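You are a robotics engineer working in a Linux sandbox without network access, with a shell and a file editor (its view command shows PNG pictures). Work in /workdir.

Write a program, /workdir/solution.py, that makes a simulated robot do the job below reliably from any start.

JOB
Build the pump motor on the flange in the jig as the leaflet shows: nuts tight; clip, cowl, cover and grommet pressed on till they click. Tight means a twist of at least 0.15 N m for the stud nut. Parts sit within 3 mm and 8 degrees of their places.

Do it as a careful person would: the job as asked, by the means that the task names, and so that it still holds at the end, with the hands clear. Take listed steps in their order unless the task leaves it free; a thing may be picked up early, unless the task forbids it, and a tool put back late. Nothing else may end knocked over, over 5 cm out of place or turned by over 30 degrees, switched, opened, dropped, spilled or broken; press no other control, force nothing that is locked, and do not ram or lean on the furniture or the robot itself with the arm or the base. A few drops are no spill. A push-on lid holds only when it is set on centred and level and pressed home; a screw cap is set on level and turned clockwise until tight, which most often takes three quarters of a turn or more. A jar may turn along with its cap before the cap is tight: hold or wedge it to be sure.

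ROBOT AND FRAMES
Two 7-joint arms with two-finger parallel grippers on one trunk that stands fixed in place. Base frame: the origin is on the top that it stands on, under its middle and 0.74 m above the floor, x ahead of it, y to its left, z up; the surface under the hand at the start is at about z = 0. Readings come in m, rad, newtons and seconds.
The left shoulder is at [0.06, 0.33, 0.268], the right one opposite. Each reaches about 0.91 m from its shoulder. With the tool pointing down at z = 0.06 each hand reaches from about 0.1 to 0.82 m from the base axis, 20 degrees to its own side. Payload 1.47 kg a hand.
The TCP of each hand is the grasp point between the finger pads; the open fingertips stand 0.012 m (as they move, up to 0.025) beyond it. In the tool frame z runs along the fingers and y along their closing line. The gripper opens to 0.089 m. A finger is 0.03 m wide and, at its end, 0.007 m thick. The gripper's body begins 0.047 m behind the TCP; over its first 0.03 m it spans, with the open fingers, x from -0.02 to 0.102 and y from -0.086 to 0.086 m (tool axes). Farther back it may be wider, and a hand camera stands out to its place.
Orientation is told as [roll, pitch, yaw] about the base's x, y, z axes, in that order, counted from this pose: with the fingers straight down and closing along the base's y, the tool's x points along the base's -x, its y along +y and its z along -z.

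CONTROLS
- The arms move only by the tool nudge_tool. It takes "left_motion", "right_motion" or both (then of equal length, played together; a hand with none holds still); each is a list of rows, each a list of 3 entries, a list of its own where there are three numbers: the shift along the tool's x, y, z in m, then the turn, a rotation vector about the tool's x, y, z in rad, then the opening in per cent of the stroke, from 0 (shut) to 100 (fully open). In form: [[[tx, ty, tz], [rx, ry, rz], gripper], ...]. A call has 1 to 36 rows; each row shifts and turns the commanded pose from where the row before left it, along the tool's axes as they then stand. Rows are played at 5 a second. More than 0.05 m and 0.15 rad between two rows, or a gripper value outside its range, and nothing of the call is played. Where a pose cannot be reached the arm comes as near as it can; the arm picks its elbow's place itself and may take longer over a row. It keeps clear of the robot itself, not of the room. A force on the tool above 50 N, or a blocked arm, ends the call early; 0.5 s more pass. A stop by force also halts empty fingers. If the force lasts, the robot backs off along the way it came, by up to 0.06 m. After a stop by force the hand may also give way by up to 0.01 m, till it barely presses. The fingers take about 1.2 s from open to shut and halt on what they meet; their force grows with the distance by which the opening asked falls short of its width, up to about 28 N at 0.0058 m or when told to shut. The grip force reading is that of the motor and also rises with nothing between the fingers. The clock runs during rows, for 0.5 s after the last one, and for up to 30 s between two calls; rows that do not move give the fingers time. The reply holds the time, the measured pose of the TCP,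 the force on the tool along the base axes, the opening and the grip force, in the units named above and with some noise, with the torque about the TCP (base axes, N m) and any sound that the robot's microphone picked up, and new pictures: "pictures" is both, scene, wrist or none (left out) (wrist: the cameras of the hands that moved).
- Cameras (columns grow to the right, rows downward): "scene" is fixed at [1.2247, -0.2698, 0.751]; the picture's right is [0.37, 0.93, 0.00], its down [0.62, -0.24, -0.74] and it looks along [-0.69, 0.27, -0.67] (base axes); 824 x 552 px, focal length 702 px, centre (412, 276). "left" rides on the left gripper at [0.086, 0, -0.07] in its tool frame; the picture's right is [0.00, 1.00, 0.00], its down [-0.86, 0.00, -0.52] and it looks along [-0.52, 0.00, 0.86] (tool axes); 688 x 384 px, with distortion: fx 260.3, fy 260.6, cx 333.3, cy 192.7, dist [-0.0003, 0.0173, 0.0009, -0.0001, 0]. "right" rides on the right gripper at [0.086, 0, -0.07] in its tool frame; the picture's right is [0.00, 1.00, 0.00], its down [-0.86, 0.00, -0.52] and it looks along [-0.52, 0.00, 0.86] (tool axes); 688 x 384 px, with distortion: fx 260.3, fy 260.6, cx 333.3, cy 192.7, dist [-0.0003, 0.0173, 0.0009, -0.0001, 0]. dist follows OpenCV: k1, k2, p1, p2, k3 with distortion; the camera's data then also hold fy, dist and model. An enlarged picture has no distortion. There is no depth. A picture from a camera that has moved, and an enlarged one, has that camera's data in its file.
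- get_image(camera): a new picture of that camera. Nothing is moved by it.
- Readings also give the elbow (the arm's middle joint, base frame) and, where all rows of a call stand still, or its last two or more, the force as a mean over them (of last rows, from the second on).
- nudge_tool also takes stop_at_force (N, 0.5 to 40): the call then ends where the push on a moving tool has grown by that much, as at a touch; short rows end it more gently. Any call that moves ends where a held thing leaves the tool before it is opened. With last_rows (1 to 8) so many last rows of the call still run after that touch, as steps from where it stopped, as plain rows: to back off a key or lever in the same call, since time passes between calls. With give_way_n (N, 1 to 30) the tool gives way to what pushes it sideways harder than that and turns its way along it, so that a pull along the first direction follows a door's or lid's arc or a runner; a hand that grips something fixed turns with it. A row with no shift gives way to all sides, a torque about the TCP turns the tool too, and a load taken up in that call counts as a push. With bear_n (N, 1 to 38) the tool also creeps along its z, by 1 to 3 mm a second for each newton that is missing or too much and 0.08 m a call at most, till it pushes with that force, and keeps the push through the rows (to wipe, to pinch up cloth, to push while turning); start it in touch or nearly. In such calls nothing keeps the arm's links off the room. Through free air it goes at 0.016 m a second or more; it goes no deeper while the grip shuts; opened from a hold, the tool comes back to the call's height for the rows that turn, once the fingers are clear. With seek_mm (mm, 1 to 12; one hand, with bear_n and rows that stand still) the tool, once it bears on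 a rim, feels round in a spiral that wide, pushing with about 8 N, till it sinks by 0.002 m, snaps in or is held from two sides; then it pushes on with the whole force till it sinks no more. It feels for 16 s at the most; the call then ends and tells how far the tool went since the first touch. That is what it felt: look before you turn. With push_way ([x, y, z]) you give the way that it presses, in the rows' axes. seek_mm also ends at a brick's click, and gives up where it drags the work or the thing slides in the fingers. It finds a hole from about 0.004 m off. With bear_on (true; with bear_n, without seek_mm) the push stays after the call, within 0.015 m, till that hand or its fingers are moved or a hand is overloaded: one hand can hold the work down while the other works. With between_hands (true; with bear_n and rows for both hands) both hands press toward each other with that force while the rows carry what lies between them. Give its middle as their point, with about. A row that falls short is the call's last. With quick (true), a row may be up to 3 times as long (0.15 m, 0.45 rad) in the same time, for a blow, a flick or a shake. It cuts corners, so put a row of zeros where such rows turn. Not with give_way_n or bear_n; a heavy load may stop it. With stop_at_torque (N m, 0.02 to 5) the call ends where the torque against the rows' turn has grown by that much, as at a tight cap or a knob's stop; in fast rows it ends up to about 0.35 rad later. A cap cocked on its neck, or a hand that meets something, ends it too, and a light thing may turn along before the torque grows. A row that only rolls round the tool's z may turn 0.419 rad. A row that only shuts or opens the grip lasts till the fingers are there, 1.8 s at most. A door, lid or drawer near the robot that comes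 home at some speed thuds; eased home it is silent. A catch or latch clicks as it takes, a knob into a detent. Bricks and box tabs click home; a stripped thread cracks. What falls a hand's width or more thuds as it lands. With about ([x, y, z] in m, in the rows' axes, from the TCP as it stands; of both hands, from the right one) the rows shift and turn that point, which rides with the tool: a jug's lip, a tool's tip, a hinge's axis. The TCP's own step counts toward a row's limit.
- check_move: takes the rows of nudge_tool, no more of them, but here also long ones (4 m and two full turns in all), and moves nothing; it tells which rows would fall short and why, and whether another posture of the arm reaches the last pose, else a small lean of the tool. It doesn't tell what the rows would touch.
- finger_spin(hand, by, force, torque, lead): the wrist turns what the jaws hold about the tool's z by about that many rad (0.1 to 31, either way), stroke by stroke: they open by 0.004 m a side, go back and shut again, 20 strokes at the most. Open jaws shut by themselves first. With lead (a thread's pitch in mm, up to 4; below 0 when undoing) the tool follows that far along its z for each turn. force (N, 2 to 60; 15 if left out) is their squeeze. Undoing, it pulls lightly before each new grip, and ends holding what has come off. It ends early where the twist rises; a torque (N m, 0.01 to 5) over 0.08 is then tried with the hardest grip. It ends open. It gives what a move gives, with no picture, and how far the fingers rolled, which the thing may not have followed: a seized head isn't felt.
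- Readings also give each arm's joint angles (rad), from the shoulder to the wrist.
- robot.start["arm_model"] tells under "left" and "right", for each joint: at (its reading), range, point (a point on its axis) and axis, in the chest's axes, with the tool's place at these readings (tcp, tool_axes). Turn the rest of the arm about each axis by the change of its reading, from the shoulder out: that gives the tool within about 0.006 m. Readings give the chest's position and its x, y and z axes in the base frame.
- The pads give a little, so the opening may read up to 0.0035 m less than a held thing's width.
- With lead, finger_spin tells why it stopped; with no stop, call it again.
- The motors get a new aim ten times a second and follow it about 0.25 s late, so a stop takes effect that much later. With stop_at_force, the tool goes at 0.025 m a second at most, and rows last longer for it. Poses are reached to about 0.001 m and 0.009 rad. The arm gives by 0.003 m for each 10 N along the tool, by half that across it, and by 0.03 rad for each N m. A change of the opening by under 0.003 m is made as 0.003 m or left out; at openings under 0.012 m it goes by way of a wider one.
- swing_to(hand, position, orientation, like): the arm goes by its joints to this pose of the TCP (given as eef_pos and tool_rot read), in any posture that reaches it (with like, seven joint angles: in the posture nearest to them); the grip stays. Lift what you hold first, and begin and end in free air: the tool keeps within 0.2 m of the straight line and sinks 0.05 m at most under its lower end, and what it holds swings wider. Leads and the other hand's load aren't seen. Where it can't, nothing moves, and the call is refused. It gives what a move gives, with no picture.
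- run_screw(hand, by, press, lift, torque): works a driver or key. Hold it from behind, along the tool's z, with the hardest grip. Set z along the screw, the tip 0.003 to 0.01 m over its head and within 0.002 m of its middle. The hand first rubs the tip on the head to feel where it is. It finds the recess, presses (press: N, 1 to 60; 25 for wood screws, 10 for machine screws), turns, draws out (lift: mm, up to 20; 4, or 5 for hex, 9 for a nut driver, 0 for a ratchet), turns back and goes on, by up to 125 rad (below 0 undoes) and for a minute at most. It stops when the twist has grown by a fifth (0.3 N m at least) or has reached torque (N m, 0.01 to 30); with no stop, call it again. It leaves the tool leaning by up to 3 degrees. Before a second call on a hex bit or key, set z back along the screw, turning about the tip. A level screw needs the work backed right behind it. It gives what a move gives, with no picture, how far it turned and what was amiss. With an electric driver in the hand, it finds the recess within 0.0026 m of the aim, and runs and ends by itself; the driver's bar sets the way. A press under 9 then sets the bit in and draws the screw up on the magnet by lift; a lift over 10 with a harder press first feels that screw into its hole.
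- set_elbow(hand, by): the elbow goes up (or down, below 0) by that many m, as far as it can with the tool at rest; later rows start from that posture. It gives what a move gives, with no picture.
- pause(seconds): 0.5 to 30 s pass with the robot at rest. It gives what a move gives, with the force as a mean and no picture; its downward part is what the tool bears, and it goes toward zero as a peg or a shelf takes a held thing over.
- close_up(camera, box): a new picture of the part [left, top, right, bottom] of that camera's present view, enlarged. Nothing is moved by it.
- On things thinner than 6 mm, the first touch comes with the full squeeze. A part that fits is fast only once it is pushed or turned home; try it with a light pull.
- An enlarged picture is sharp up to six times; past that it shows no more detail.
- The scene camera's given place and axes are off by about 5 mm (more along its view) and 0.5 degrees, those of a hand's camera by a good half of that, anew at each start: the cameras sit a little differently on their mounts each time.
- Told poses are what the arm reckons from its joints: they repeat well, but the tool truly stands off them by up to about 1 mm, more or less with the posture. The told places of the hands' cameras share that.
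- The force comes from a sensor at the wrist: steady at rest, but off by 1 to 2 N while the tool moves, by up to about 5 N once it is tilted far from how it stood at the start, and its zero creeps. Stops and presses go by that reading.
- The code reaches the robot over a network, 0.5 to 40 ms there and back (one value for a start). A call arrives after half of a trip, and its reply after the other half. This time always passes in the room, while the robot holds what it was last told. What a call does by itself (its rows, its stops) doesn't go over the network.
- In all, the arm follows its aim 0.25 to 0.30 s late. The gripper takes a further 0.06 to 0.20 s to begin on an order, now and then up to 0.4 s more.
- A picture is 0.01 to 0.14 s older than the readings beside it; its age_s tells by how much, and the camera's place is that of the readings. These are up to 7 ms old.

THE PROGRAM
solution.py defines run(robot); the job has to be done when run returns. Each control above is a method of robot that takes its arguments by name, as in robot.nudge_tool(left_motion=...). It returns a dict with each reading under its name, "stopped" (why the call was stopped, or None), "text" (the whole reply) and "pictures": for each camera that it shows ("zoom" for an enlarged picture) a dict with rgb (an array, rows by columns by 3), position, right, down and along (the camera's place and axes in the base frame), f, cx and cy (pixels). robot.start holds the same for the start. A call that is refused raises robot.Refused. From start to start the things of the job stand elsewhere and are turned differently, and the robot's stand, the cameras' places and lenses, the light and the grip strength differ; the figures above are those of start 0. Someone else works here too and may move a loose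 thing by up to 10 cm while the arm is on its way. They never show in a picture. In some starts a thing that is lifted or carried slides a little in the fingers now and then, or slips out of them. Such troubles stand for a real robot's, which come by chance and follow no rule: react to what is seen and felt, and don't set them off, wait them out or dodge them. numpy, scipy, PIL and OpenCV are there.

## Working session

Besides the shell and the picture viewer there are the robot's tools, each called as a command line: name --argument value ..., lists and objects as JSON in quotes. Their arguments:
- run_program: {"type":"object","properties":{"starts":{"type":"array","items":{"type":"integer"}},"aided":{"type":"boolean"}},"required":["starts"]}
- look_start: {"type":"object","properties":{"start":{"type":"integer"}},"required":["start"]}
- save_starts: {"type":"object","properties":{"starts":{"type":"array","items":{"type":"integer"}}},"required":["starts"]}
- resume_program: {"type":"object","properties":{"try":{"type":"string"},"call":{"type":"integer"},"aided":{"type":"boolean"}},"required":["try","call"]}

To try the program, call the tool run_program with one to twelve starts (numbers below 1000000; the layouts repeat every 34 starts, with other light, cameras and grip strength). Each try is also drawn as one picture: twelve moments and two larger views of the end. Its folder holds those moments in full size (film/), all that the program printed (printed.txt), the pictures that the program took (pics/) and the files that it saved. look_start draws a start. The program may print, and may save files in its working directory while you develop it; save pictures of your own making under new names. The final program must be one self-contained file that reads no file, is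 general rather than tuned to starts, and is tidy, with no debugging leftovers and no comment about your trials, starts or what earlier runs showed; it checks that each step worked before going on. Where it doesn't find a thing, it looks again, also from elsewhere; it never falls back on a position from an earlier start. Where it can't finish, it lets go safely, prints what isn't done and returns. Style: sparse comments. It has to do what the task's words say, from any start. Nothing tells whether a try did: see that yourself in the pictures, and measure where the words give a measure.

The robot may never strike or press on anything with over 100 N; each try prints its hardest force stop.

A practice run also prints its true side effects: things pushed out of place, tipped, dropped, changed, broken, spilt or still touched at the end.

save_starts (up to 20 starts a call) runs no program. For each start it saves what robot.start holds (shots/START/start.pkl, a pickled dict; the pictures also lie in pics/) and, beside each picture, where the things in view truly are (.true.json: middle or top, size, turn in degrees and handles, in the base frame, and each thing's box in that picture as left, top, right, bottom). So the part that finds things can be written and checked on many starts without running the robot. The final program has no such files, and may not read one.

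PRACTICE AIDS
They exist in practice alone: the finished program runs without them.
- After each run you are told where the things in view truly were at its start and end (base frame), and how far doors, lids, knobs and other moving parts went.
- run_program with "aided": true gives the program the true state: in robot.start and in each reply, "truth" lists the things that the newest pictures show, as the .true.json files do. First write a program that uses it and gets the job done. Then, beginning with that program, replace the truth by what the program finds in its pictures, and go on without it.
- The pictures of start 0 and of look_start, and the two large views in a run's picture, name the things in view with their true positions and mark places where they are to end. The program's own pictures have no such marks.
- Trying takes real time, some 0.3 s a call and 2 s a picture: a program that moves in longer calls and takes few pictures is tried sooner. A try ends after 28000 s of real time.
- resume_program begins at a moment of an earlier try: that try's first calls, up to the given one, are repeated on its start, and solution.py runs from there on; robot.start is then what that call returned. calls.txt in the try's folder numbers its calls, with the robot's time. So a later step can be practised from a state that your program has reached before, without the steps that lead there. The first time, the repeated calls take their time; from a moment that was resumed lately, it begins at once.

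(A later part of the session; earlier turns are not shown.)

```bash
cd /workdir && cat src/60_cell.py src/70_grips.py
```

```text
# ---------------------------------------------------------------- the bench and what is on it

SURE = 0.33


def tool_pose(place, yaw, tilt=0.0):
    """Fingers down, the camera towards yaw; a tilt leans the fingers that way."""
    return frame(place, turn((0, 0, yaw + np.pi)) @ DOWN @ turn((0, tilt, 0)))


def heading(way):
    return np.arctan2(way[1], way[0])


def in_sight(hand, poses, point, things):
    eyes = (np.array(poses) @ hand.camera)[:, :3, 3]
    sight = eyes[:, None] + (point - eyes)[:, None] * np.linspace(0.3, 0.95, 16)[:, None]
    return gap(np.concatenate([sight, 0 * sight[..., :1]], -1), things) > 0.003


class Cell:
    def __init__(self, robot):
        self.robot, self.readings, self.sounds = robot, robot.start, []
        self.scene, self.chance = Mount(robot.start["pictures"]["scene"]), np.random.default_rng(0)
        self.hands = [Hand(self, side) for side in ("left", "right")]
        self.mast, self.furniture, self.jig, self.active = mast(), [], None, None
        self.loose, self.built, self.lost = [], [], []

    def listen(self, reply):
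        self.sounds += re.findall("snap|click|pop", " ".join(re.findall("heard:.*", reply["text"])))

    def clicked(self, since):
        return any(sound != "pop" for sound in self.sounds[since:])

    def standing(self, but=None):
        left_out = [but, None, *(hand.held for hand in self.hands)]
        return [thing for thing in [self.jig, *self.built, *self.loose] if thing not in left_out]

    def everything(self, but=None):
        return [*self.mast, *self.furniture, *self.standing(but)]

    @property
    def clutter(self):
        """The height of the tallest loose thing, seen or not: the hands travel above it."""
        used = [thing.name for thing in [self.jig, *self.built, *(hand.held for hand in self.hands)] if thing]
        return max(shape.height for name, shape in SHAPES.items() if used.count(name) < COUNTS[name])

    def forget(self, part):
        """Takes a part off the map, to be looked for where it last was."""
        self.loose.remove(part)
        self.lost.append(part)

    def ready(self):
        return sorted((hand for hand in self.hands if hand.calibrated), key=lambda hand: hand is not self.active)

    def look(self, hand=None, point=None, radius=None):
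        """A picture by the hand's camera, or by the scene camera: all of it, or so far round a point."""
        camera, mount = (hand.side, hand.mount) if hand else ("scene", self.scene)
        whole = View(self.robot.start["pictures"][camera], mount)
        if hand:
            whole.told = hand.pose @ hand.camera
        centre, half = whole.size / 2, whole.size / 2
        if point is not None:
            way = unit(point - whole.eye) @ whole.pose[:3, :3]
            half = half * np.clip(radius * whole.scale(point) / max(way[2], 0.5) / half[1], 1 / 6, 1)
            centre = np.clip(whole.pixels(point), half, whole.size - half)
        reply = self.robot.close_up(camera=camera, box=[int(round(x)) for x in (*(centre - half), *(centre + half))])
        self.listen(reply)
        view = View(reply["pictures"]["zoom"], mount)
        view.screens = list(self.mast)
        view.balls = np.vstack([each.balls() for each in self.hands if each is not hand])
        if hand:
            view.screens.append(Thing("gripper", hand.pose, gripper_shape(hand.opening)))
            view.balls = np.vstack([view.balls, hand.arm.bulk(hand.joints)[0, hand.arm.links < 2]])
        keep(self, view, hand)  # DEV
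        return view

    def look_at(self, hand, thing, margin=0.006):
        return self.look(hand, thing.middle, thing.size + margin)

    def on_bench(self, view, but=None):
        """The setting of a thing that stands free on the bench."""
        return Setting(view, view.robot | view.covered(self.standing(but), 1) | view.covered(self.furniture[:2], 4))

    # ------------------------------------------------------------ sharing the room

    def before_wall(self, points):
        return carry(inverse(self.furniture[2].pose), points)[..., 1] < 0

    def parking(self, hand, away_from):
        """Postures on the arm's own side that keep it far from the jig and from a place, the best first."""
        column = np.array([(*place[:2], z, 0.0) for place in (self.jig.place, away_from) for z in (0.15, 0.3, 0.45)])
        side, foot = np.sign(hand.arm.shoulder[1]), hand.arm.shoulder * (1, 1, 0)
        poses = [tool_pose(foot + (reach * np.cos(a), reach * np.sin(a), 0.37), a + roll)
                 for a in side * np.arange(-0.3, 2.0, 0.15) for reach in (0.22, 0.27, 0.34) for roll in (1.57, -1.57)]
        joints, good = hand.postures(poses)
        joints = np.vstack([hand.joints, joints[good]])
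        tools = hand.arm.poses(joints)
        balls = np.concatenate([hand.arm.bulk(joints)[:, hand.arm.links > 2], placed(rough_balls(STROKE), tools)], 1)
        merit = np.minimum(apart(balls, column), 0.3) + 8 * np.minimum(hand.room(joints, STROKE), 0.025)
        merit -= 0.015 * np.abs(joints - hand.joints).max(1) + 0.02 * (np.arange(len(joints)) > 0)
        merit -= (side * tools[:, 1, 3] < 0.2) | (tools[:, 2, 3] < 0.3)
        return joints[np.argsort(-merit)[:6]]

    def park(self, hand, away_from):
        for joints in self.parking(hand, away_from):
            with suppress(Trouble):
                return hand.travel(joints)

    def activate(self, hand, place):
        """Gives this hand the room: the other is folded away."""
        self.park(hand.other, place)
        self.active = hand

    @contextmanager
    def other_parked(self, hand, place):
        """For planning: takes the other arm as folded away."""
        hand.other.supposed = self.parking(hand.other, place)[0]
        try:
            yield
        finally:
            hand.other.supposed = None

    def visit(self, hand, poses, place):
        """Takes the open hand to each of the poses round a place that it can get to."""
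        with self.other_parked(hand, place):
            joints, good = hand.postures(poses)
            joints = joints[good & (hand.room(joints, STROKE) > 0.012)]
        order = np.argsort(joints[:, 6])
        for goal in joints[order[::-1] if hand.joints[6] > 0 else order]:
            self.activate(hand, place)
            try:
                hand.travel(goal)
            except Trouble:
                continue
            if hand.opening < 0.07:
                hand.grip(STROKE)
            yield hand

    # ------------------------------------------------------------ getting to know the place

    def first_look(self):
        """Finds the jig roughly; where it does not show, the hands rise and turn to look about."""
        views = []
        for rise, roll in ((0, 0), (0.19, 0), (0, 2.1), (0, 2.1)):
            for hand in self.hands if rise or roll else []:
                goal = hand.raised(hand.joints, rise)
                goal[6] = np.clip(wrap(goal[6] + roll), -2.9, 2.9)
                with suppress(Trouble):
                    hand.swing(goal)
            latest = [self.look(hand) for hand in (None, *self.hands)]
            views += latest
            found = [item for view in latest for item in spot(Setting(view, view.robot), "jig", np.array([0.45, 0, 0.5]))]
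            score, jig = max(found, key=first, default=(0, None))
            say("first look", score, jig and jig.place)  # DEV
            if score > 0.62:
                self.jig = jig
                return views
        raise Trouble("the jig is not to be seen")

    def map_furniture(self, views):
        sheet = find_leaflet(views, self.jig)
        self.furniture = [*leaflet(sheet), find_wall(views, sheet)]
        say("leaflet", sheet[:2, 3], np.degrees(yaw_of(sheet)), "wall", (inverse(sheet) @ self.furniture[2].pose)[1, 3])  # DEV

    def calibrate(self, hand, back):
        """Finds the jig and the camera's true seat from views on all sides."""
        outward = heading(self.jig.place - hand.arm.shoulder)
        poses = [tool_pose(self.jig.place, outward + roll) @ frame((x, y, z - back))
                 for roll, x, y, z in ((0.6, 0, 0.04, 0), (1.9, -0.02, -0.04, 0), (3.14, 0, 0, -0.055),
                                       (-1.9, 0.02, 0.04, 0), (-0.6, 0, -0.04, 0))]
        close, wide = [], []
        for _ in self.visit(hand, poses, self.jig.place):
            close.append(self.look(hand, self.jig.place + 0.05 * UP, 0.08))
            wide.append(self.look(hand))
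        if len(close) < 3:
            return wide
        hand.mount.learn_bench(np.vstack([view.rgb for view in wide]))
        jig, hand.mount.pose = Thing("jig", self.jig.pose), frame()
        if not hand.other.calibrated:
            jig = max((settle(Setting(view, view.robot), jig, 0.025) for view in wide), key=first)[1]
        for search in (0.008, 0.002):
            support = fit(jig, close, freedom(5, 0.05, 0.01, 3), search, mount_leeway=freedom(3, 3, 0.4, 0.4))
            if not hand.other.calibrated:
                turned = [Thing("jig", jig.pose @ level(yaw=i * np.pi / 2)) for i in range(4)]
                jig = max(turned, key=lambda trial: fit(trial, close, freedom(1, 0.05, 0.01, 0.5), 0))
        say("calibrated", hand.side, len(close), support, jig.place / MM, np.degrees(yaw_of(jig.pose)), hand.mount.pose[:3, 3] / MM, turn_vector(hand.mount.pose[:3, :3]) / MM)  # DEV
        if support > 0.45:
            self.jig, hand.calibrated = jig, True
        return wide

    def get_to_know(self):
        views = self.first_look()
        self.map_furniture(views)
        for back in (0.175, 0.21, 0.25):
            for hand in sorted(self.hands, key=lambda hand: -norm(hand.arm.shoulder - self.jig.place)):
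                if not hand.calibrated:
                    views += self.calibrate(hand, back)
                    self.map_furniture(views)
        if not self.ready():
            raise Trouble("the jig cannot be measured")
        for hand in self.lookouts():
            self.scan(hand)
            if not self.missing():
                break
        say("survey", self.missing(), loud=True)  # DEV

    # ------------------------------------------------------------ finding the parts

    def missing(self):
        known = [thing.name for thing in [self.jig, *self.built, *self.loose]]
        return [name for name in SHAPES if known.count(name) < COUNTS[name]]

    @property
    def area(self):
        return np.r_[self.jig.place[:2], 0.68]

    def lookouts(self, near=None):
        """Brings a camera to one place after another; None stands for the scene camera."""
        yield self.active
        rings = [(self.jig.place, radius) for radius in (0, 0.22, 0.38)]
        for place, radius in rings if near is None else [(near * (1, 1, 0), 0), *rings]:
            for hand in self.ready()[:2 if radius else 1]:
                turns = ALL_ROUND[2::3 if radius else 6] + heading(place - hand.arm.shoulder)
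                poses = [tool_pose(place + (radius * np.cos(a), radius * np.sin(a), 0.3 - radius / 5), a + np.pi * (radius < 0.3))
                         for a in turns]
                yield from self.visit(hand, poses, place)
                yield None

    def confirm(self, hand, thing, reach):
        """Looks closely at a thing, corrects its pose and tells whether it is there."""
        view, others = self.look_at(hand, thing, reach + 0.004), self.standing(thing)
        if thing.stands:
            setting, leeway, sure = self.on_bench(view, thing), freedom(5, 0.4, 0.01, 5), SURE
        else:
            setting, leeway, sure = setting_for(view, thing.name, others), freedom(1.5, 0.4, 1, 1), 0.5 * SURE
        trials = [Thing(thing.name, thing.pose), Thing(thing.name, likeness(setting, thing, reach)[1])]
        scores = [fit(trial, [view], leeway, search, others) * likeness(setting, trial, 0)[0]
                  for trial, search in zip(trials, (reach, 0.003))]
        note("confirm", view, trials[np.argmax(scores)], max(scores), others)  # DEV
        say("  confirm", thing.name, np.round(scores, 2), trials[np.argmax(scores)].place / MM, "moved", (trials[np.argmax(scores)].place - thing.place) / MM)  # DEV
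        if max(scores) > sure:
            thing.pose = trials[np.argmax(scores)].pose
        return max(scores) > sure

    def scan(self, hand):
        """Adds the missing things that this camera sees standing on the bench."""
        setting = self.on_bench(self.look(hand))
        found = [item for name in self.missing() for item in spot(setting, name, self.area, COUNTS[name] + 3)]
        for score, thing in sorted(found, key=first, reverse=True):
            free = all(other.distance(thing.middle[None])[0] > 0.004 for other in self.standing())
            if score > 0.45 and free and self.before_wall(thing.place) and thing.name in self.missing():
                say("  try", thing.name, round(score, 2))  # DEV
                if self.confirm(hand, thing, 0.006):
                    self.loose.append(thing)

    def viewpoints(self, hand, point):
        """Up to three poses from which the hand sees the point well, from different sides."""
        poses = np.array([tool_pose(point, yaw, tilt) @ frame((0.015, 0, -back)) for yaw in ALL_ROUND[::2] + self.chance.random()
                          for tilt in (0, -0.25, 0.45, 0.85) for back in (0.09, 0.14, 0.2, 0.27)])
        with self.other_parked(hand, point):
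            joints, good = hand.postures(poses)
            good[good] = hand.room(joints[good], STROKE) > 0.016
        ways = (poses @ hand.camera)[:, :3, 3] - point
        merit = in_sight(hand, poses, point, self.everything()) - 3 * norm(ways) - 0.05 * np.abs(joints - hand.joints).max(1)
        spread, chosen = np.full(len(poses), 0.8), []
        while len(chosen) < 3 and (good & (spread > 0.2)).any():
            chosen.append(np.argmax(merit + spread - 9 * ~(good & (spread > 0.2))))
            spread = np.minimum(spread, norm(unit(ways) - unit(ways[chosen[-1]])))
        return poses[chosen]

    def examine(self, name, point, reach, hints=()):
        """Looks at a place from several sides, and adds the part to the map if it lies there, in whichever way."""
        views = []
        for hand in self.ready():
            poses = self.viewpoints(hand, point)
            if len(poses) > 1 and len(views) < 2:
                views = [self.look(hand, point, SHAPES[name].size + reach) for _ in self.visit(hand, poses, point)]
        if len(views) < 2:
            return False
        score, part = identify(views, name, point, self.standing(), hints)
        say("examine", name, point / MM, "score", score, part.middle / MM, "lean", np.degrees(lean_of(part.pose)), "bottom", part.bottom / MM, loud=True)  # DEV
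        for view in views: note("examine", view, part, score, self.standing(), dict(point=point, hints=hints, things=[(t.name, t.pose) for t in self.standing()]))  # DEV
        if score < 0.7 * SURE or any(other.name == name and norm(other.middle - part.middle) < 0.007 for other in self.standing()):
            return False
        if name in EITHER_WAY_UP and part.pose[2, 2] < 0:
            part = centred(name, part.middle, part.pose[:3, :3] @ DOWN)
        if lean_of(part.pose) < 0.08 and part.bottom < 0.0025:
            part.pose = level(*part.place[:2], 0, yaw_of(part.pose))
        self.loose.append(part)
        return True

    def hunt(self, name, near=None):
        """Looks for a part that has fallen or been moved, first near a point, till it is found."""
        tried = []
        for hand in self.lookouts(near):
            view, things = self.look(hand), self.standing()
            setting = setting_for(view, name, things)
            points = patches(view, name, setting.masked | view.covered(self.furniture[:2], 4), self.area, 6)
            found = [glimpse([setting], name, landing(view, point, name, things), 0.6 * SHAPES[name].size) for point in points]
            say("  hunt", name, [(round(float(s), 2), *(t.middle / MM).round().astype(int).tolist()) for s, t in sorted(found, key=first, reverse=True)[:4]])  # DEV
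            for score, thing in sorted(found, key=first, reverse=True)[:2]:
                fresh = sum(norm(thing.middle - point) < 0.025 for point in tried) < 1 + (score > 0.65)
                if score > 0.42 and fresh and self.before_wall(thing.middle) and len(tried) < 12:
                    tried.append(thing.middle)
                    if self.examine(name, thing.middle, 0.022):
                        return
# ---------------------------------------------------------------- choosing grips

TILTS = (0, 0.26, -0.26, 0.52, -0.5, 0.78, 0.95)
ACROSS_X, ACROSS_Y = np.array([0.5, 1.5]) * np.pi, np.array([0, 1]) * np.pi


@dataclass
class Grip:
    """The part's width there, the fingertips' height over its foot, their place along its y and the opening asked, in mm."""
    width: float
    tip: float
    sides: tuple = tuple(ALL_ROUND)
    y: float = 0
    merit: float = 0
    shut: float = 0


GRIPS = {
    "bearing": [Grip(26, 3)],
    "stator": [Grip(45, 14, [np.pi / 2], -52, 6), Grip(45, 16, [-np.pi / 2], -50, 3), Grip(62, 49.5, ACROSS_Y, merit=-1),
               Grip(62, 16, np.radians([50, 130, -50, -130]), merit=-3)],
    "rotor": [Grip(9.6, 104)],
    "spacer": [Grip(18, 2)],
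    "shield": [Grip(54.4, 12.8)],
    "nut": [Grip(22.2, 9)],
    "seal": [Grip(20, 2, shut=16.5)],
    "fan": [Grip(48.5, 1.8)],
    "clip": [Grip(18, 3)],
    "cowl": [Grip(60, 20)],
    "capacitor": [Grip(20.5, 24)],
    "connector": [Grip(14, 22, ACROSS_X), Grip(20, 20, ACROSS_Y)],
    "cover": [Grip(51.2, 5, ACROSS_X), Grip(33, 5, ACROSS_Y)],
    "grommet": [Grip(18, 6.5)],
}
# For parts that lie anyhow; the height is that at which the pads meet them.
WAISTS = {name: [replace(grip, tip=SHAPES[name].height / 2 / MM) for grip in grips] for name, grips in GRIPS.items()} | {
    "stator": [Grip(62, 30), Grip(62, 14, merit=-1), Grip(62, 48, merit=-1)],
    "rotor": [Grip(32.4, 59), Grip(9.6, 96, merit=-3)],
    "shield": [Grip(60, 9)],
    "nut": [Grip(22.2, 9)],
}


def hold_pose(width, tip, yaw, tilt):
    """The tool's pose in a part's frame, with the pads' lowest point at the height tip."""
    axes = tool_pose((0, 0, 0), yaw, tilt)[:3, :3]
    corner, touch = (axes @ (-0.011 * share, 0, fingertip(width) - 0.005) for share in (np.sign(tilt), np.clip(tilt / 0.45, -1, 1)))
    return frame((-touch[0], -touch[1], tip + 0.005 - corner[2]), axes)


def clearance(poses, opening, things, rise=0.0):
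    """How near the gripper comes to the things at each pose and on the way up from it."""
    lifts = np.linspace(0, rise, int(np.ceil(rise / 0.02)) + 1)
    poses = np.array([shifted(pose, lift * UP) for pose in poses for lift in lifts])
    return gap(placed(gripper_balls(opening), poses), things).reshape(-1, len(lifts)).min(1)


@dataclass
class Reach:
    """A way for a hand to get at a part, or to put one down."""
    hand: Hand
    hold: np.ndarray
    grip: Grip
    opening: float
    pose: np.ndarray
    rise: float
    joints: np.ndarray
    merit: float


def best(options):
    return max(options, key=lambda option: option.merit, default=None)


def approaches(hand, poses, opening, rises):
    """For each pose the least of its rises from which the arm can come down, the posture there and its ease."""
    poses, rises = np.array(poses), np.broadcast_to(rises, (len(poses), np.shape(rises)[-1]))
    low, good = hand.postures(poses)
    good[good] = hand.room(low[good], opening, fingers=False) > 0.004
    chosen, joints = np.full(len(poses), np.nan), low.copy()
    for rise in rises.T:
        left = np.nonzero(good & np.isnan(chosen))[0]
        if len(left):
            high, reached = hand.arm.solve(np.array([shifted(poses[i], rise[i] * UP) for i in left]), low[left])
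            fine = reached & (np.abs(high - low[left]).max(1) < 1) & (hand.room(high, opening) > 0.012)
            chosen[left[fine]], joints[left[fine]] = rise[left[fine]], high[fine]
    return chosen, joints, np.minimum(np.minimum(hand.arm.slack(low), hand.arm.slack(joints)), 0.4)


def lowest(poses, opening):
    """The height of the gripper's lowest point at each pose."""
    balls, heights = gripper_balls(opening), np.array(poses)[:, 2]
    return (heights[:, :3] @ balls[:, :3].T - balls[:, 3]).min(1) + heights[:, 3]


def pick_options(cell, hand, part, grip, holds):
    """Those of the holds with which the hand can take the part where it is."""
    others, width, poses = cell.everything(part), grip.width * MM, part.pose @ np.array(holds)
    untried, options = clearance(poses, width + 0.001, [part]) > -0.0002, []
    for spare in (0.012, 0.006):
        least = max(cell.clutter, part.top) + 0.02 - lowest(poses, width + spare)
        rises, joints, ease = approaches(hand, poses, width + spare, least[:, None] + (0, 0.03, 0.07, 0.12))
        for i in np.nonzero(untried & np.isfinite(rises))[0]:
            free = clearance(poses[[i]], width + spare, others, rises[i])[0]
            if free > spare / 6 and clearance(poses[[i]], width + spare, [part], rises[i])[0] > 0.0015:
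                seen = in_sight(hand, [shifted(poses[i], 0.03 * UP)], part.middle, others)[0]
                merit = min(free, 0.012) / 0.006 + 2 * ease[i] + 3 * seen - 8 * (rises[i] - least[i]) + 100 * spare + grip.merit
                options.append(Reach(hand, holds[i], grip, width + spare, poses[i], rises[i], joints[i], merit))
                untried[i] = False
    return options


def upright_holds(grip, tilt):
    return [level(y=grip.y * MM) @ hold_pose(grip.width * MM, grip.tip * MM, side, tilt) for side in grip.sides]


def resting(part, holds, width):
    """For each hold, the tool's pose over a spot where it lets the part go as upright as it can, and how far from upright that is."""
    hull = part.shape.hull
    foot = np.abs(hull[hull[:, 2] < 0.0005, :2]).max(0).min()
    sway = 0.6 * np.arctan2(foot, part.shape.height / 2)
    axes = holds[:, :3, 1] * np.where((np.cross(UP, holds[:, :3, 2]) * holds[:, :3, 1]).sum(1) < 0, -1, 1)[:, None]
    poses, leans = holds.copy(), np.full(len(holds), np.inf)
    for lean in (np.pi, 2.3, np.pi / 2, 1.35, sway, sway / 2, 0):
        swings = Rotation.from_rotvec(lean * axes).as_matrix()
        trial = holds.copy()
        trial[:, :3] = swings @ holds[:, :3]
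        trial[:, 2, 3] -= (swings[:, 2] @ hull.T).min(1)
        drop = np.maximum(0.0008 - lowest(trial, width), 0)
        trial[:, 2, 3] += drop
        fine = (drop < 0.003) & (trial[:, 2, 2] < -0.4)
        poses[fine], leans[fine] = trial[fine], lean + 30 * drop[fine]
    return poses, leans


def any_holds(part, grip):
    """Holds round the part's waist that suit the way it lies, with their merits: the more upright they can set it down, the better."""
    width = grip.width * MM
    uphill = 0 if part.name in PERIODS else heading(part.pose[2, :3])
    aims = np.array([tool_pose((0, 0, grip.tip * MM), side + uphill, tilt) for side in grip.sides for tilt in np.arange(-24, 24) * np.pi / 24])
    slopes = (part.pose @ aims)[:, 2]
    aims = aims[(slopes[:, 2] < -0.42) & (np.abs(slopes[:, 1]) < 0.45)]
    offsets = grid((-0.009, -0.004, 0, 0.004, 0.009), (0.003, 0.006, 0.012))
    holds = (aims[:, None] @ np.array([frame((x, 0, deep - fingertip(width))) for x, deep in offsets])).reshape(-1, 4, 4)
    poses, (rests, leans) = part.pose @ holds, resting(part, holds, width)
    merits = np.tile(60 * offsets[:, 1] - 80 * np.abs(offsets[:, 0]), len(aims)) + grip.merit - 4 * leans
    merits += 1.2 * (-poses[:, 2, 2] - rests[:, 2, 2]) - 2 * np.abs(poses[:, 2, 1])
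    merits[lowest(poses, width) < 0.001] = -np.inf
    return holds[np.isfinite(merits)], merits[np.isfinite(merits)]


def free_spots(cell, hand, part):
    """Places on the bench with room all round and within easy reach, the best first."""
    spots = grid(np.arange(0.2, 0.66, 0.025), np.arange(-0.325, 0.33, 0.025), (0,))
    spots = spots[cell.before_wall(spots)]
    free = np.min([thing.distance(spots + 0.01 * UP) for thing in cell.everything(part)], 0) - part.size
    stretch = np.abs(norm((spots - hand.arm.shoulder)[:, :2]) - 0.45)
    merit = np.minimum(free, 0.07) / 0.015 - norm((spots - part.place)[:, :2]) / 0.15 - (stretch / 0.12) ** 2
    chosen = []
    for spot in spots[free > 0.02][np.argsort(-merit[free > 0.02])]:
        if len(chosen) < 8 and all(norm(spot - other) > 0.06 for other in chosen):
            chosen.append(spot)
    return chosen


def rest_option(cell, hand, part, grip, hold):
    """A way to set the part, held so, down on a free spot."""
    others, opening = cell.everything(part), grip.width * MM + 0.012
    rests, leans = resting(part, hold[None], grip.width * MM)
    for spot in free_spots(cell, hand, part) if np.isfinite(leans[0]) else []:
        poses = np.array([level(*spot, yaw) @ rests[0] for yaw in ALL_ROUND[::2]])
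        rises, joints, ease = approaches(hand, poses, opening, cell.clutter + np.array([0.02, 0.05, 0.1]))
        options = []
        for i in np.nonzero(np.isfinite(rises))[0]:
            free = clearance(poses[[i]], opening, others, rises[i])[0]
            if free > 0.006:
                merit = min(free, 0.03) / 0.015 + 4 * ease[i] - 0.5 * np.abs(joints[i] - hand.joints).max()
                options.append(Reach(hand, hold, grip, opening, poses[i], rises[i], joints[i], merit))
        if options:
            return best(options)
    return None


def shift_option(cell, part):
    """A way to take a part, however it lies, and to set it down on a free spot."""
    batches = []
    for grip in WAISTS[part.name]:
        holds, merits = any_holds(part, grip)
        for rank in np.unique(np.floor(merits)):
            chosen = cell.chance.permutation(np.nonzero(np.floor(merits) == rank)[0])[:200]
            batches.append((rank, grip, holds[chosen]))
    if part.stands:
        batches += [(99 - i, grip, upright_holds(grip, tilt)) for i, tilt in enumerate(TILTS) for grip in GRIPS[part.name]]
    for _, grip, holds in sorted(batches, key=first, reverse=True):
        for hand in cell.ready():
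            with cell.other_parked(hand, part.place):
                options = sorted(pick_options(cell, hand, part, grip, holds), key=lambda option: -option.merit)
                for option in options[:4]:
                    if rest_option(cell, hand, part, grip, option.hold):
                        return option
    return None
```

```bash
cd /workdir && cat src/80_job.py src/90_run.py
```

```text
# ---------------------------------------------------------------- handling parts

TILTS = (0, 0.26, -0.26, 0.52, -0.5, 0.78, 0.95)


class Handler:
    """Takes parts up, keeps an eye on them and sets them down."""

    def __init__(self, cell):
        self.cell, self.taken = cell, None

    def take(self, reach, part):
        cell, hand, grip = self.cell, reach.hand, reach.grip
        cell.activate(hand, part.place)
        hand.grip(reach.opening)
        hand.travel(reach.joints)
        for over in (None, 0.008):
            if over:
                pose = part.pose @ reach.hold
                hand.move(shifted(pose, (part.top + over - lowest([pose], reach.opening)[0]) * UP))
            if cell.confirm(hand, part, 0.003 if over else 0.007) < SURE:
                cell.forget(part)
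                raise Trouble(f"the {part.name} is not where it was")
        pose = part.pose @ reach.hold
        hand.move(shifted(pose, (hand.pose[2, 3] - pose[2, 3]) * UP))
        if hand.move(pose, stop_at_force=8):
            cell.forget(part)
            raise Trouble(f"something is in the way at the {part.name}")
        hand.grip(grip.shut * MM)
        if not max(grip.width - 4, grip.shut + 0.5) < hand.opening / MM < grip.width + 2:
            hand.grip(reach.opening)
            cell.forget(part)
            raise Trouble(f"the fingers missed the {part.name}")
        hand.held, hand.hold, hand.width, self.taken = part, inverse(hand.pose) @ part.pose, hand.opening, reach
        self.regard(hand, lifted=False)
        hand.rise(0.012, 0.003)
        hand.rise(0.008)
        self.regard(hand)
        hand.rise(max(cell.clutter + 0.018 - part.place[2], 0.002), 0.015)

    def regard(self, hand, lifted=True):
        """Measures how the part sits in the hand, and objects if it has slid too far."""
        part, things = hand.held, self.cell.standing()
        view = self.cell.look_at(hand, part, 0.008)
        leeway = freedom(1, 1, 1.2, 1) if lifted else freedom(1, 0.1, 0.01, 2)
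        pads = hand.pose @ frame((0, 0, fingertip(hand.width) - 0.004))
        slid = [shifted(part.pose, -slide * UP) for slide in (0.003, 0.006, 0.009, 0.012)]
        swung = [pads @ frame(axes=turn((0, angle, 0))) @ inverse(pads) @ part.pose for angle in np.outer((0.1, 0.2, 0.35, 0.5), (1, -1)).ravel()]
        support, pose = 0, part.pose
        for trials in ([part.pose], slid, swung)[:1 + 2 * lifted]:
            for trial in [Thing(part.name, each) for each in trials if support < 0.62]:
                score = fit(trial, [view], leeway, 0.003, things)
                if score > support + 0.03:
                    support, pose = score, trial.pose
        before = part.pose  # DEV
        if support > 0.42:
            part.pose, hand.hold = pose, inverse(hand.pose) @ pose
        off = hand.hold @ self.taken.hold
        slide, swing = norm(carry(off, (0, 0, fingertip(hand.width))) - (0, 0, fingertip(hand.width))), lean_of(self.taken.hold @ hand.hold)
        note("held", view, part, support, things)  # DEV
        say("  held", part.name, round(support, 2), (part.place - before[:3, 3]) @ hand.pose[:3, :3] / MM, np.degrees(turn_vector(part.pose[:3, :3] @ before[:3, :3].T) @ hand.pose[:3, :3]), "slide", slide / MM, "swing", np.degrees(swing))  # DEV
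        if support <= 0.42 or lifted and (slide > 0.004 or swing > 0.09):
            raise Trouble(f"the {part.name} has shifted in the fingers")

    def carry_to(self, reach):
        """Keeps the part low over the bench for as long as it can."""
        hand, goal = reach.hand, shifted(reach.pose, reach.rise * UP)
        way = (hand.pose[:3, 3] - self.cell.jig.place) * (1, 1, 0)
        if goal[2, 3] > hand.pose[2, 3] + 0.04 and norm(way) > 0.22:
            stops = [frame((self.cell.jig.place + out * unit(way)) * (1, 1, 0) + hand.pose[2, 3] * UP, goal[:3, :3]) for out in (0.15, 0.18)]
            joints, good = hand.arm.solve(np.array(stops), reach.joints)
            for stop in joints[good & (hand.room(joints) > 0.015)][:1]:
                hand.travel(stop)
        hand.travel(reach.joints)

    def let_go(self, hand, opening):
        part, hand.held = hand.held, None
        hand.play([hand.aim] * 2, min(hand.width + 0.004, opening))
        if opening > hand.asked + 0.003:
            hand.grip(opening)
        hand.rise(max(part.top + 0.008 - lowest([hand.pose], opening)[0], 0.003), 0.012)

    def set_down(self, hand, resting=None):
        """Puts the held part on a free spot, and leaves it to be looked at again."""
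        cell, part, taken = self.cell, hand.held, self.taken
        hold = inverse(hand.hold) if resting is not None else taken.hold
        resting = frame() if resting is None else resting
        reach = rest_option(cell, hand, part, taken.grip, hold, resting)
        if not reach:
            raise Trouble(f"there is no room to put the {part.name} down")
        say("set down", part.name, reach.pose[:3, 3] / MM)  # DEV
        hand.travel(reach.joints)
        hand.move(shifted(reach.pose, 0.016 * UP), 0.02)
        if hand.touch(shifted(reach.pose, -0.001 * UP), 4):
            hand.press(6, reach.pose[2, 3] + 0.001)
            hand.ease()
        self.let_go(hand, reach.opening)
        part.pose = level(*part.place[:2], 0, yaw_of(part.pose))
        self.withdraw(hand)

    def withdraw(self, hand):
        """Rises straight up, clear of all that stands near."""
        near = [thing.top for thing in self.cell.standing() if thing is not hand.held and norm((thing.middle - hand.pose[:3, 3])[:2]) < thing.shape.radius + 0.03]
        bottom = min(lowest([hand.pose], hand.opening)[0], hand.held.place[2] if hand.held else 1)
        rise = max([self.cell.clutter, *near]) + 0.018 - bottom
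        if rise > 0.002:
            hand.rise(rise, 0.015)

    def move_nearer(self, part):
        """Brings a part that no hand can take straight to the jig to where one can."""
        cell = self.cell
        for tilt in TILTS:
            for hand in cell.ready():
                with cell.other_parked(hand, part.place):
                    options = [option for grip in GRIPS[part.name] for option in pick_options(cell, hand, part, grip, upright_holds(grip, tilt))]
                    reach = next((option for option in sorted(options, key=lambda option: -option.merit)[:4]
                                  if rest_option(cell, hand, part, option.grip, option.hold, frame())), None)
                if reach:
                    say("move nearer", part.name, hand.side, tilt, reach.grip.width, reach.grip.tip)  # DEV
                    self.take(reach, part)
                    return self.set_down(hand, frame())
        cell.forget(part)
        raise Trouble(f"no hand can get at the {part.name}")


# ---------------------------------------------------------------- the job

PITCH = 1.0
TIGHT = 0.25


@dataclass
class Step:
    """Heights are those of the part's foot over the bench, in mm."""
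    name: str
    seat: float
    entry: float
    on: str = "jig"
    at: tuple = (0, 0)
    clicks: bool = False
    drop: int = 0
    span: float = 0
    push: float = 12


STEPS = [
    Step("bearing", 42, 46, drop=3),
    Step("stator", 42, 99.5, span=55, push=0),
    Step("rotor", 12.5, 102, "stator"),
    Step("bearing", 96, 145, "rotor", drop=5, span=12.5),
    Step("spacer", 104, 145, "rotor", drop=2, span=12.5),
    Step("shield", 96, 145, span=20),
    *[Step("nut", 108, 123.5, at=at, push=0) for at in STUDS],
    Step("seal", 116, 145, "rotor", drop=1, span=12.5),
    Step("fan", 124, 145, "rotor", drop=1, span=12.5),
    Step("clip", 136, 145, "rotor", clicks=True),
    Step("cowl", 108, 148, clicks=True, span=36),
    Step("connector", 62, 90, "stator", (12, BOX_Y), drop=14),
    Step("capacitor", 62, 90, "stator", (-9.5, BOX_Y), drop=14),
    Step("cover", 84, 90, "stator", (0, BOX_Y), True, span=19),
    Step("grommet", 104, 109, "cover", (0, BOX_Y), True),
]


def turns_of(name):
    """The turns about its own axis that leave a part as it was."""
    return np.arange(0, 6.28, PERIODS[name]) if name in PERIODS else ALL_ROUND


class Builder(Handler):
    def seat(self, step, height=None):
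        return self.cell.jig.pose @ level(*np.array([*step.at, step.seat if height is None else height]) * MM)

    def height(self, point):
        return (point[2] - self.cell.jig.place[2]) / MM

    def mate(self, step):
        return next(thing for thing in [*self.cell.built, self.cell.jig] if thing.name == step.on)

    # ------------------------------------------------------------ planning

    def seat_options(self, hand, step, grip, holds, opening, drops):
        """Ways to come straight down to these poses in the frame of the seated part."""
        cell = self.cell
        things = [thing for thing in cell.everything() if thing is not hand.held]
        least = max(step.entry * MM, *(thing.top for thing in [cell.jig, *cell.built])) + 0.022 - step.seat * MM
        poses = [self.seat(step) @ hold for hold in holds]
        rises, joints, ease = approaches(hand, poses, opening, least + np.array([0, 0.015, 0.03]))
        options = []
        for i in np.nonzero(np.isfinite(rises))[0]:
            lifted = [shifted(poses[i], drop * MM * UP) for drop in range(drops + 1)]
            frees = clearance(lifted, opening, things)
            drop = np.argmax(frees > 0.0006)
            if frees[drop] > 0.0006:
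                free = clearance([shifted(lifted[drop], 0.004 * UP)], opening, things, rises[i] - 0.004)[0]
                target = self.seat(step, min(step.entry, step.seat + 50) + 6)[:3, 3]
                seen = in_sight(hand, [shifted(poses[i], (step.entry - step.seat + 22) * MM * UP)], target, things)[0]
                merit = min(free, 0.006) / 0.002 + 4 * ease[i] + 2 * seen - 0.4 * drop
                if free > 0.0006:
                    options.append(Reach(hand, holds[i], grip, opening, lifted[drop], rises[i] - drop * MM, joints[i], merit))
        return options

    def place_option(self, hand, step, grip, hold):
        holds = [level(yaw=yaw) @ hold for yaw in turns_of(step.name)]
        options = self.seat_options(hand, step, grip, holds, grip.width * MM + RELEASE, step.drop)
        for option in options:
            option.merit -= 0.2 * np.abs(option.joints - hand.joints).max()
        return best(options)

    def plan(self, step, part):
        """The best way to take the part that also lets the same hand put it in."""
        cell, period = self.cell, PERIODS.get(part.name, np.pi / 12)
        for tilt in TILTS[:4]:
            plans = []
            for hand in cell.ready():
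                with cell.other_parked(hand, part.place):
                    for grip in [grip for grip in GRIPS[part.name] if grip.merit >= 0]:
                        places = {}
                        for option in pick_options(cell, hand, part, grip, upright_holds(grip, tilt)):
                            side = round(wrap(heading(option.hold[:2, 1]) + 0.01, period), 2)
                            if side not in places:
                                places[side] = self.place_option(hand, step, grip, option.hold)
                            if places[side]:
                                option.merit += places[side].merit + 1.5 * (hand is cell.active) - 0.1 * np.abs(option.joints - hand.joints).max()
                                plans.append(option)
            if plans:
                return best(plans)
        return None

    # ------------------------------------------------------------ putting a part in

    def sight(self, hand, step):
        """Measures the work and the held part from the posture in which they are to meet."""
        cell, mate = self.cell, self.mate(step)
        things = [*cell.standing(), hand.held]
        view, jig = hand.look(cell.jig.place + 0.06 * UP, 0.075), Thing("jig", cell.jig.pose)
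        support = fit(jig, [view], freedom(1, 0.7, 0.01, 0.3), 0.002, [thing for thing in things if thing is not cell.jig])
        note("jig", view, jig, support, things[1:])  # DEV
        say("  jig", support, (jig.place - cell.jig.place) / MM, np.degrees(yaw_of(jig.pose) - yaw_of(cell.jig.pose)))  # DEV
        if support > 0.5:
            change = jig.pose @ inverse(cell.jig.pose)
            for thing in [cell.jig, *cell.built]:
                thing.pose = change @ thing.pose
        if mate is not cell.jig:
            trial, screens = Thing(mate.name, mate.pose), [thing for thing in things if thing is not mate]
            if mate.name == "rotor":
                view = hand.look(carry(mate.pose, (0, 0, 0.125)), 0.02)
            if (shown_edges(view, trial, screens)[0][:, 2] > mate.shape.height - 0.002).sum() > 14:
                support = fit(trial, [view], freedom(0.4, 0.2, 1 if mate.name == "rotor" else 0.05, 0.8), 0.003, screens)
                mate.pose = trial.pose if support > 0.45 else mate.pose
                note("mate", view, trial, support, screens)  # DEV
                say("  mate", mate.name, support, carry(inverse(cell.jig.pose) @ mate.pose, [(0, 0, 0), (0, 0, mate.shape.height)]).ravel() / MM, np.degrees(yaw_of(inverse(cell.jig.pose) @ mate.pose)))  # DEV
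        self.regard(hand)

    def lower(self, hand, step, spin, release):
        """Feels for the way in and eases the part down; tells whether it is in."""
        part, mate = hand.held, self.mate(step)
        mouth = carry(mate.pose, (*np.array(step.at) * MM * (mate.name != "cover"), mate.shape.height))
        off = (mouth - self.seat(step)[:3, 3]) * (1, 1, 0)
        inside, keyed = max(step.entry - 2.5, release + 1.2), part.name in PERIODS
        probe, twist, misses, catches = np.zeros(3), 0.0, 0, 0

        def tool(height):
            share = np.clip((height - 50) / (step.entry - 50), 0, 1) if mate.name == "rotor" else 1
            return shifted(self.seat(step, height), off * share + probe) @ level(yaw=twist) @ spin @ inverse(hand.hold)

        hand.move(tool(step.entry + 3), 0.01)
        while misses < 7:
            if hand.touch(tool(release), 5) and self.height(part.place) > release + 1:
                hand.press(step.push or 5, tool(release + 0.7)[2, 3])
                hand.ease()
            height = self.height(part.place)
            say("  lowered", carry(inverse(self.cell.jig.pose), part.place) / MM)  # DEV
            if height < inside:
                catches += 1
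                if height < release + 4 or catches > 2 * keyed:
                    return True
                twist = yaw_of(inverse(self.seat(step) @ spin) @ part.pose) + 0.015 * (-1) ** catches
                hand.play(line(hand.aim, tool(height + 2), 0.002))
            else:
                misses += 1
                hand.rise(0.004)
                self.regard(hand)
                probe = 0.0016 * (misses > 1) * np.array([np.cos(1.26 * misses), np.sin(1.26 * misses), 0])
                hand.move(tool(step.entry + 3), 0.01)
        return False

    def insert(self, hand, step):
        """Brings the held part onto its seat, or into the way to it, and tells where it was let go."""
        cell, part = self.cell, hand.held
        reach = self.place_option(hand, step, self.taken.grip, inverse(hand.hold))
        if not reach:
            raise Trouble(f"the {part.name} cannot be put in as it is held")
        spin = frame(axes=(reach.hold @ hand.hold)[:3, :3])
        release = self.height(carry(reach.pose, hand.hold[:3, 3]))
        say("insert", step.name, "release", release, "camera", np.degrees(heading((inverse(cell.jig.pose) @ reach.pose)[:2, 0])), "merit", reach.merit)  # DEV
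        self.carry_to(reach)
        hand.move(self.seat(step, step.entry + 22) @ spin @ inverse(hand.hold), 0.02)
        self.sight(hand, step)
        try:
            if not self.lower(hand, step, spin, release):
                raise Trouble(f"the {part.name} does not go in")
        except Lost:
            if self.height(part.place) > step.entry:
                raise
            hand.held = part
        cell.look_at(hand, part, 0.02)  # DEV
        self.let_go(hand, reach.opening)
        cell.forget(part)
        part.pose = self.seat(step, self.height(part.place)) @ spin
        return part

    # ------------------------------------------------------------ pressing and screwing

    def come_over(self, hand, step, opening, tip):
        """Stands the hand upright over the seat and tells its pose with the fingertips at that height on the seated part."""
        holds = [tool_pose((0, 0, tip + fingertip(opening)), yaw) for yaw in ALL_ROUND]
        options = self.seat_options(hand, step, None, holds, opening, 4)
        for option in options:
            option.merit -= 0.7 * np.abs(option.joints - hand.joints).max()
        reach = best(options)
        if not reach:
            raise Trouble(f"the hand cannot get over the {step.name}")
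        if np.abs(reach.joints - hand.joints).max() > 0.01:
            self.withdraw(hand)
            hand.grip(opening)
            hand.travel(reach.joints)
        return self.seat(step) @ reach.hold

    def press_home(self, hand, step, part, heard):
        """Presses the part down with the fingertips and feels how deep it sits."""
        cell = self.cell
        cell.built.append(part)
        self.withdraw(hand)
        cell.built.pop()
        home = self.come_over(hand, step, step.span * MM, part.shape.height)
        hand.move(shifted(home, (self.height(part.place) - step.seat + 5) * MM * UP), 0.02)
        if hand.touch(shifted(home, -0.012 * UP), 4):
            first = hand.pose[2, 3]  # DEV
            hand.press(44, home[2, 3] + (-0.012 if step.clicks and cell.heard == heard else 0.001), steady=True)
            hand.press(min(hand.load[2] + 8, 44), home[2, 3] - 0.012, steady=True)
            say("  pressed", step.name, (np.array([first, hand.pose[2, 3]]) - home[2, 3]) / MM + step.seat, "force", hand.load[2], "clicks", cell.heard - heard)  # DEV
        over = hand.pose[2, 3] - home[2, 3]
        hand.ease()
        part.pose = self.seat(step, step.seat + over / MM) @ level(yaw=yaw_of(inverse(cell.jig.pose) @ part.pose))
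        hand.rise(0.025, 0.012)
        hand.grip(0.04)  # DEV
        trial = Thing(part.name, part.pose); view = cell.look_at(hand, trial); support = fit(trial, [view], freedom(0.5, 2, 0.3, 1), 0.004, cell.standing())  # DEV
        note("seated", view, trial, support, cell.standing()); say("SEATED", step.name, support, carry(inverse(cell.jig.pose), trial.place) / MM, step.seat)  # DEV
        return abs(over) < 0.0018 and (cell.heard > heard or not step.clicks)

    def gauge(self, hand, step, part):
        """Sees how high a nut stands on its stud."""
        view = hand.look(self.seat(step, step.seat + 12)[:3, 3], 0.028)
        trials = [Thing("nut", self.seat(step, height)) for height in np.arange(step.seat - 1, step.entry, 2)]
        screens = [thing for thing in self.cell.standing() if thing is not part]
        scores = [fit(trial, [view], freedom(0.4, 2, 0.1, 0.01), 0, screens) for trial in trials]
        part.pose = trials[int(np.argmax(scores))].pose
        note("gauge", view, part, max(scores))  # DEV
        say("  gauge", max(scores), carry(inverse(self.cell.jig.pose), part.place) / MM)  # DEV
        if max(scores) < 0.5:
            raise Trouble("a nut is not on its stud")
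        return self.height(part.place)

    def screw(self, hand, step, part, tight):
        """Runs a nut down to just above the shield, or till it is tight."""
        self.cell.built.remove(part)
        home = self.come_over(hand, step, 0.033, 0.009)
        self.cell.built.append(part)
        hand.move(shifted(home, 0.024 * UP), 0.02)
        stopped = ""
        for _ in range(8):
            left = self.gauge(hand, step, part) - step.seat
            if "twist" in stopped and abs(left) < 2 or not tight and left < 0.9:
                return self.withdraw(hand)
            hand.move(frame(home[:3, 3] + max(left, 0) * MM * UP, tool_pose((0, 0, 0), heading(hand.pose[:2, 0]))[:3, :3]), stop_at_force=8)
            stopped = hand.spin(31 if tight else min(31, 2 * np.pi * (left - 0.4) / PITCH), TIGHT, PITCH)
            if hand.opening < 0.025:
                hand.grip(0.033)
        raise Trouble("a nut does not get tight")

    def fasten(self, hand, step, part):
        """The first nut waits for the one opposite, or it would lever the shield up."""
        self.cell.built.append(part)
        self.withdraw(hand)
        self.screw(hand, step, part, step.at != STUDS[0])
        if step.at == STUDS[1]:
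            first = next(each for each in STEPS if each.at == STUDS[0])
            self.screw(hand, first, self.cell.built[-2], True)

    # ------------------------------------------------------------ one step of the leaflet

    def attempt(self, step):
        cell, heard = self.cell, self.cell.heard
        if not any(part.name == step.name for part in cell.loose):
            cell.survey([step.name])
        parts = sorted((part for part in cell.loose if part.name == step.name), key=lambda part: norm(part.place - cell.jig.place))
        if not parts:
            raise Trouble(f"the {step.name} is nowhere to be seen")
        part, reach = next(((part, reach) for part in parts if (reach := self.plan(step, part))), (parts[0], None))
        if not reach:
            self.move_nearer(part)
            return False
        hand = reach.hand
        say("take", step.name, hand.side, "tilt", np.degrees(np.pi - lean_of(reach.pose)), reach.grip.width, reach.merit, reach.rise)  # DEV
        self.take(reach, part)
        self.insert(hand, step)
        if step.name == "nut":
            self.fasten(hand, step, part)
        else:
            home = self.press_home(hand, step, part, heard)
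            if not home: say("NOT HOME", step.name, loud=True)  # DEV
            cell.built.append(part)
            self.withdraw(hand)
        return True

    def recover(self):
        hand = self.cell.active
        self.withdraw(hand)
        if hand.held:
            self.set_down(hand)
        hand.grip(0.05)

    def do(self, step):
        trouble = None
        for _ in range(8):
            try:
                if trouble:
                    self.recover()
                    trouble = None
                if self.attempt(step):
                    return
            except Trouble as error:
                trouble = error
                say("TROUBLE", trouble, loud=True)  # DEV
        raise trouble or Trouble(f"the {step.name} cannot be brought to the jig")
def save_state(cell, index):  # DEV
    _pickle.dump(dict(index=index, n=_n[0], jig=cell.jig.pose, furniture=(cell.furniture[1].pose, cell.furniture[2].pose), loose=[(t.name, t.pose) for t in cell.loose], built=[(t.name, t.pose) for t in cell.built], scene=vars(cell.scene), hands=[(vars(h.mount), h.camera, h.asked, h.aim) for h in cell.hands], active=cell.active.side, start={k: v for k, v in cell.robot.start.items()}), open("state%02d.pkl" % index, "wb")); say("STATE", index, "call", _n[0])  # DEV
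def load_state(robot):  # DEV
    d = _pickle.load(open("/workdir/dev/resume.pkl", "rb")); now = robot.start; robot.start = d["start"]; cell = Cell(robot); cell.readings = now; _n[0] = 0  # DEV
    cell.jig = Thing("jig", d["jig"]); cell.furniture = [*leaflet(d["furniture"][0]), Thing("wall", d["furniture"][1], Shape().box((-1500, 1500), (-8, 45), (0, 520)))]  # DEV
    cell.loose, cell.built = ([Thing(*t) for t in d[k]] for k in ("loose", "built")); vars(cell.scene).update(d["scene"]); _n[0] = d["n"]  # DEV
    for h, (m, h.camera, h.asked, h.aim) in zip(cell.hands, d["hands"]): vars(h.mount).update(m); h.calibrated = True; cell.active = h if h.side == d["active"] else cell.active  # DEV
    return cell, d["index"]  # DEV
def run(robot):
    first = 0
    if robot.start["time_s"] > 0:
        cell, first = load_state(robot)
    else:
        cell = Cell(robot)
        views = cell.first_look()
        hands = sorted(cell.hands, key=lambda hand: -norm(hand.arm.shoulder - cell.jig.place))
        for hand in hands:
            views += cell.calibrate(hand)
            cell.map_furniture(views)
        say("survey", cell.survey(), cell.missing(), loud=True)
    builder = Builder(cell)
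    for index, step in list(enumerate(STEPS))[first:]:
        save_state(cell, index)
        try:
            builder.do(step)
        except Trouble as trouble:
            return say("FAILED", step.name, trouble, loud=True)
    say("DONE", loud=True)
```

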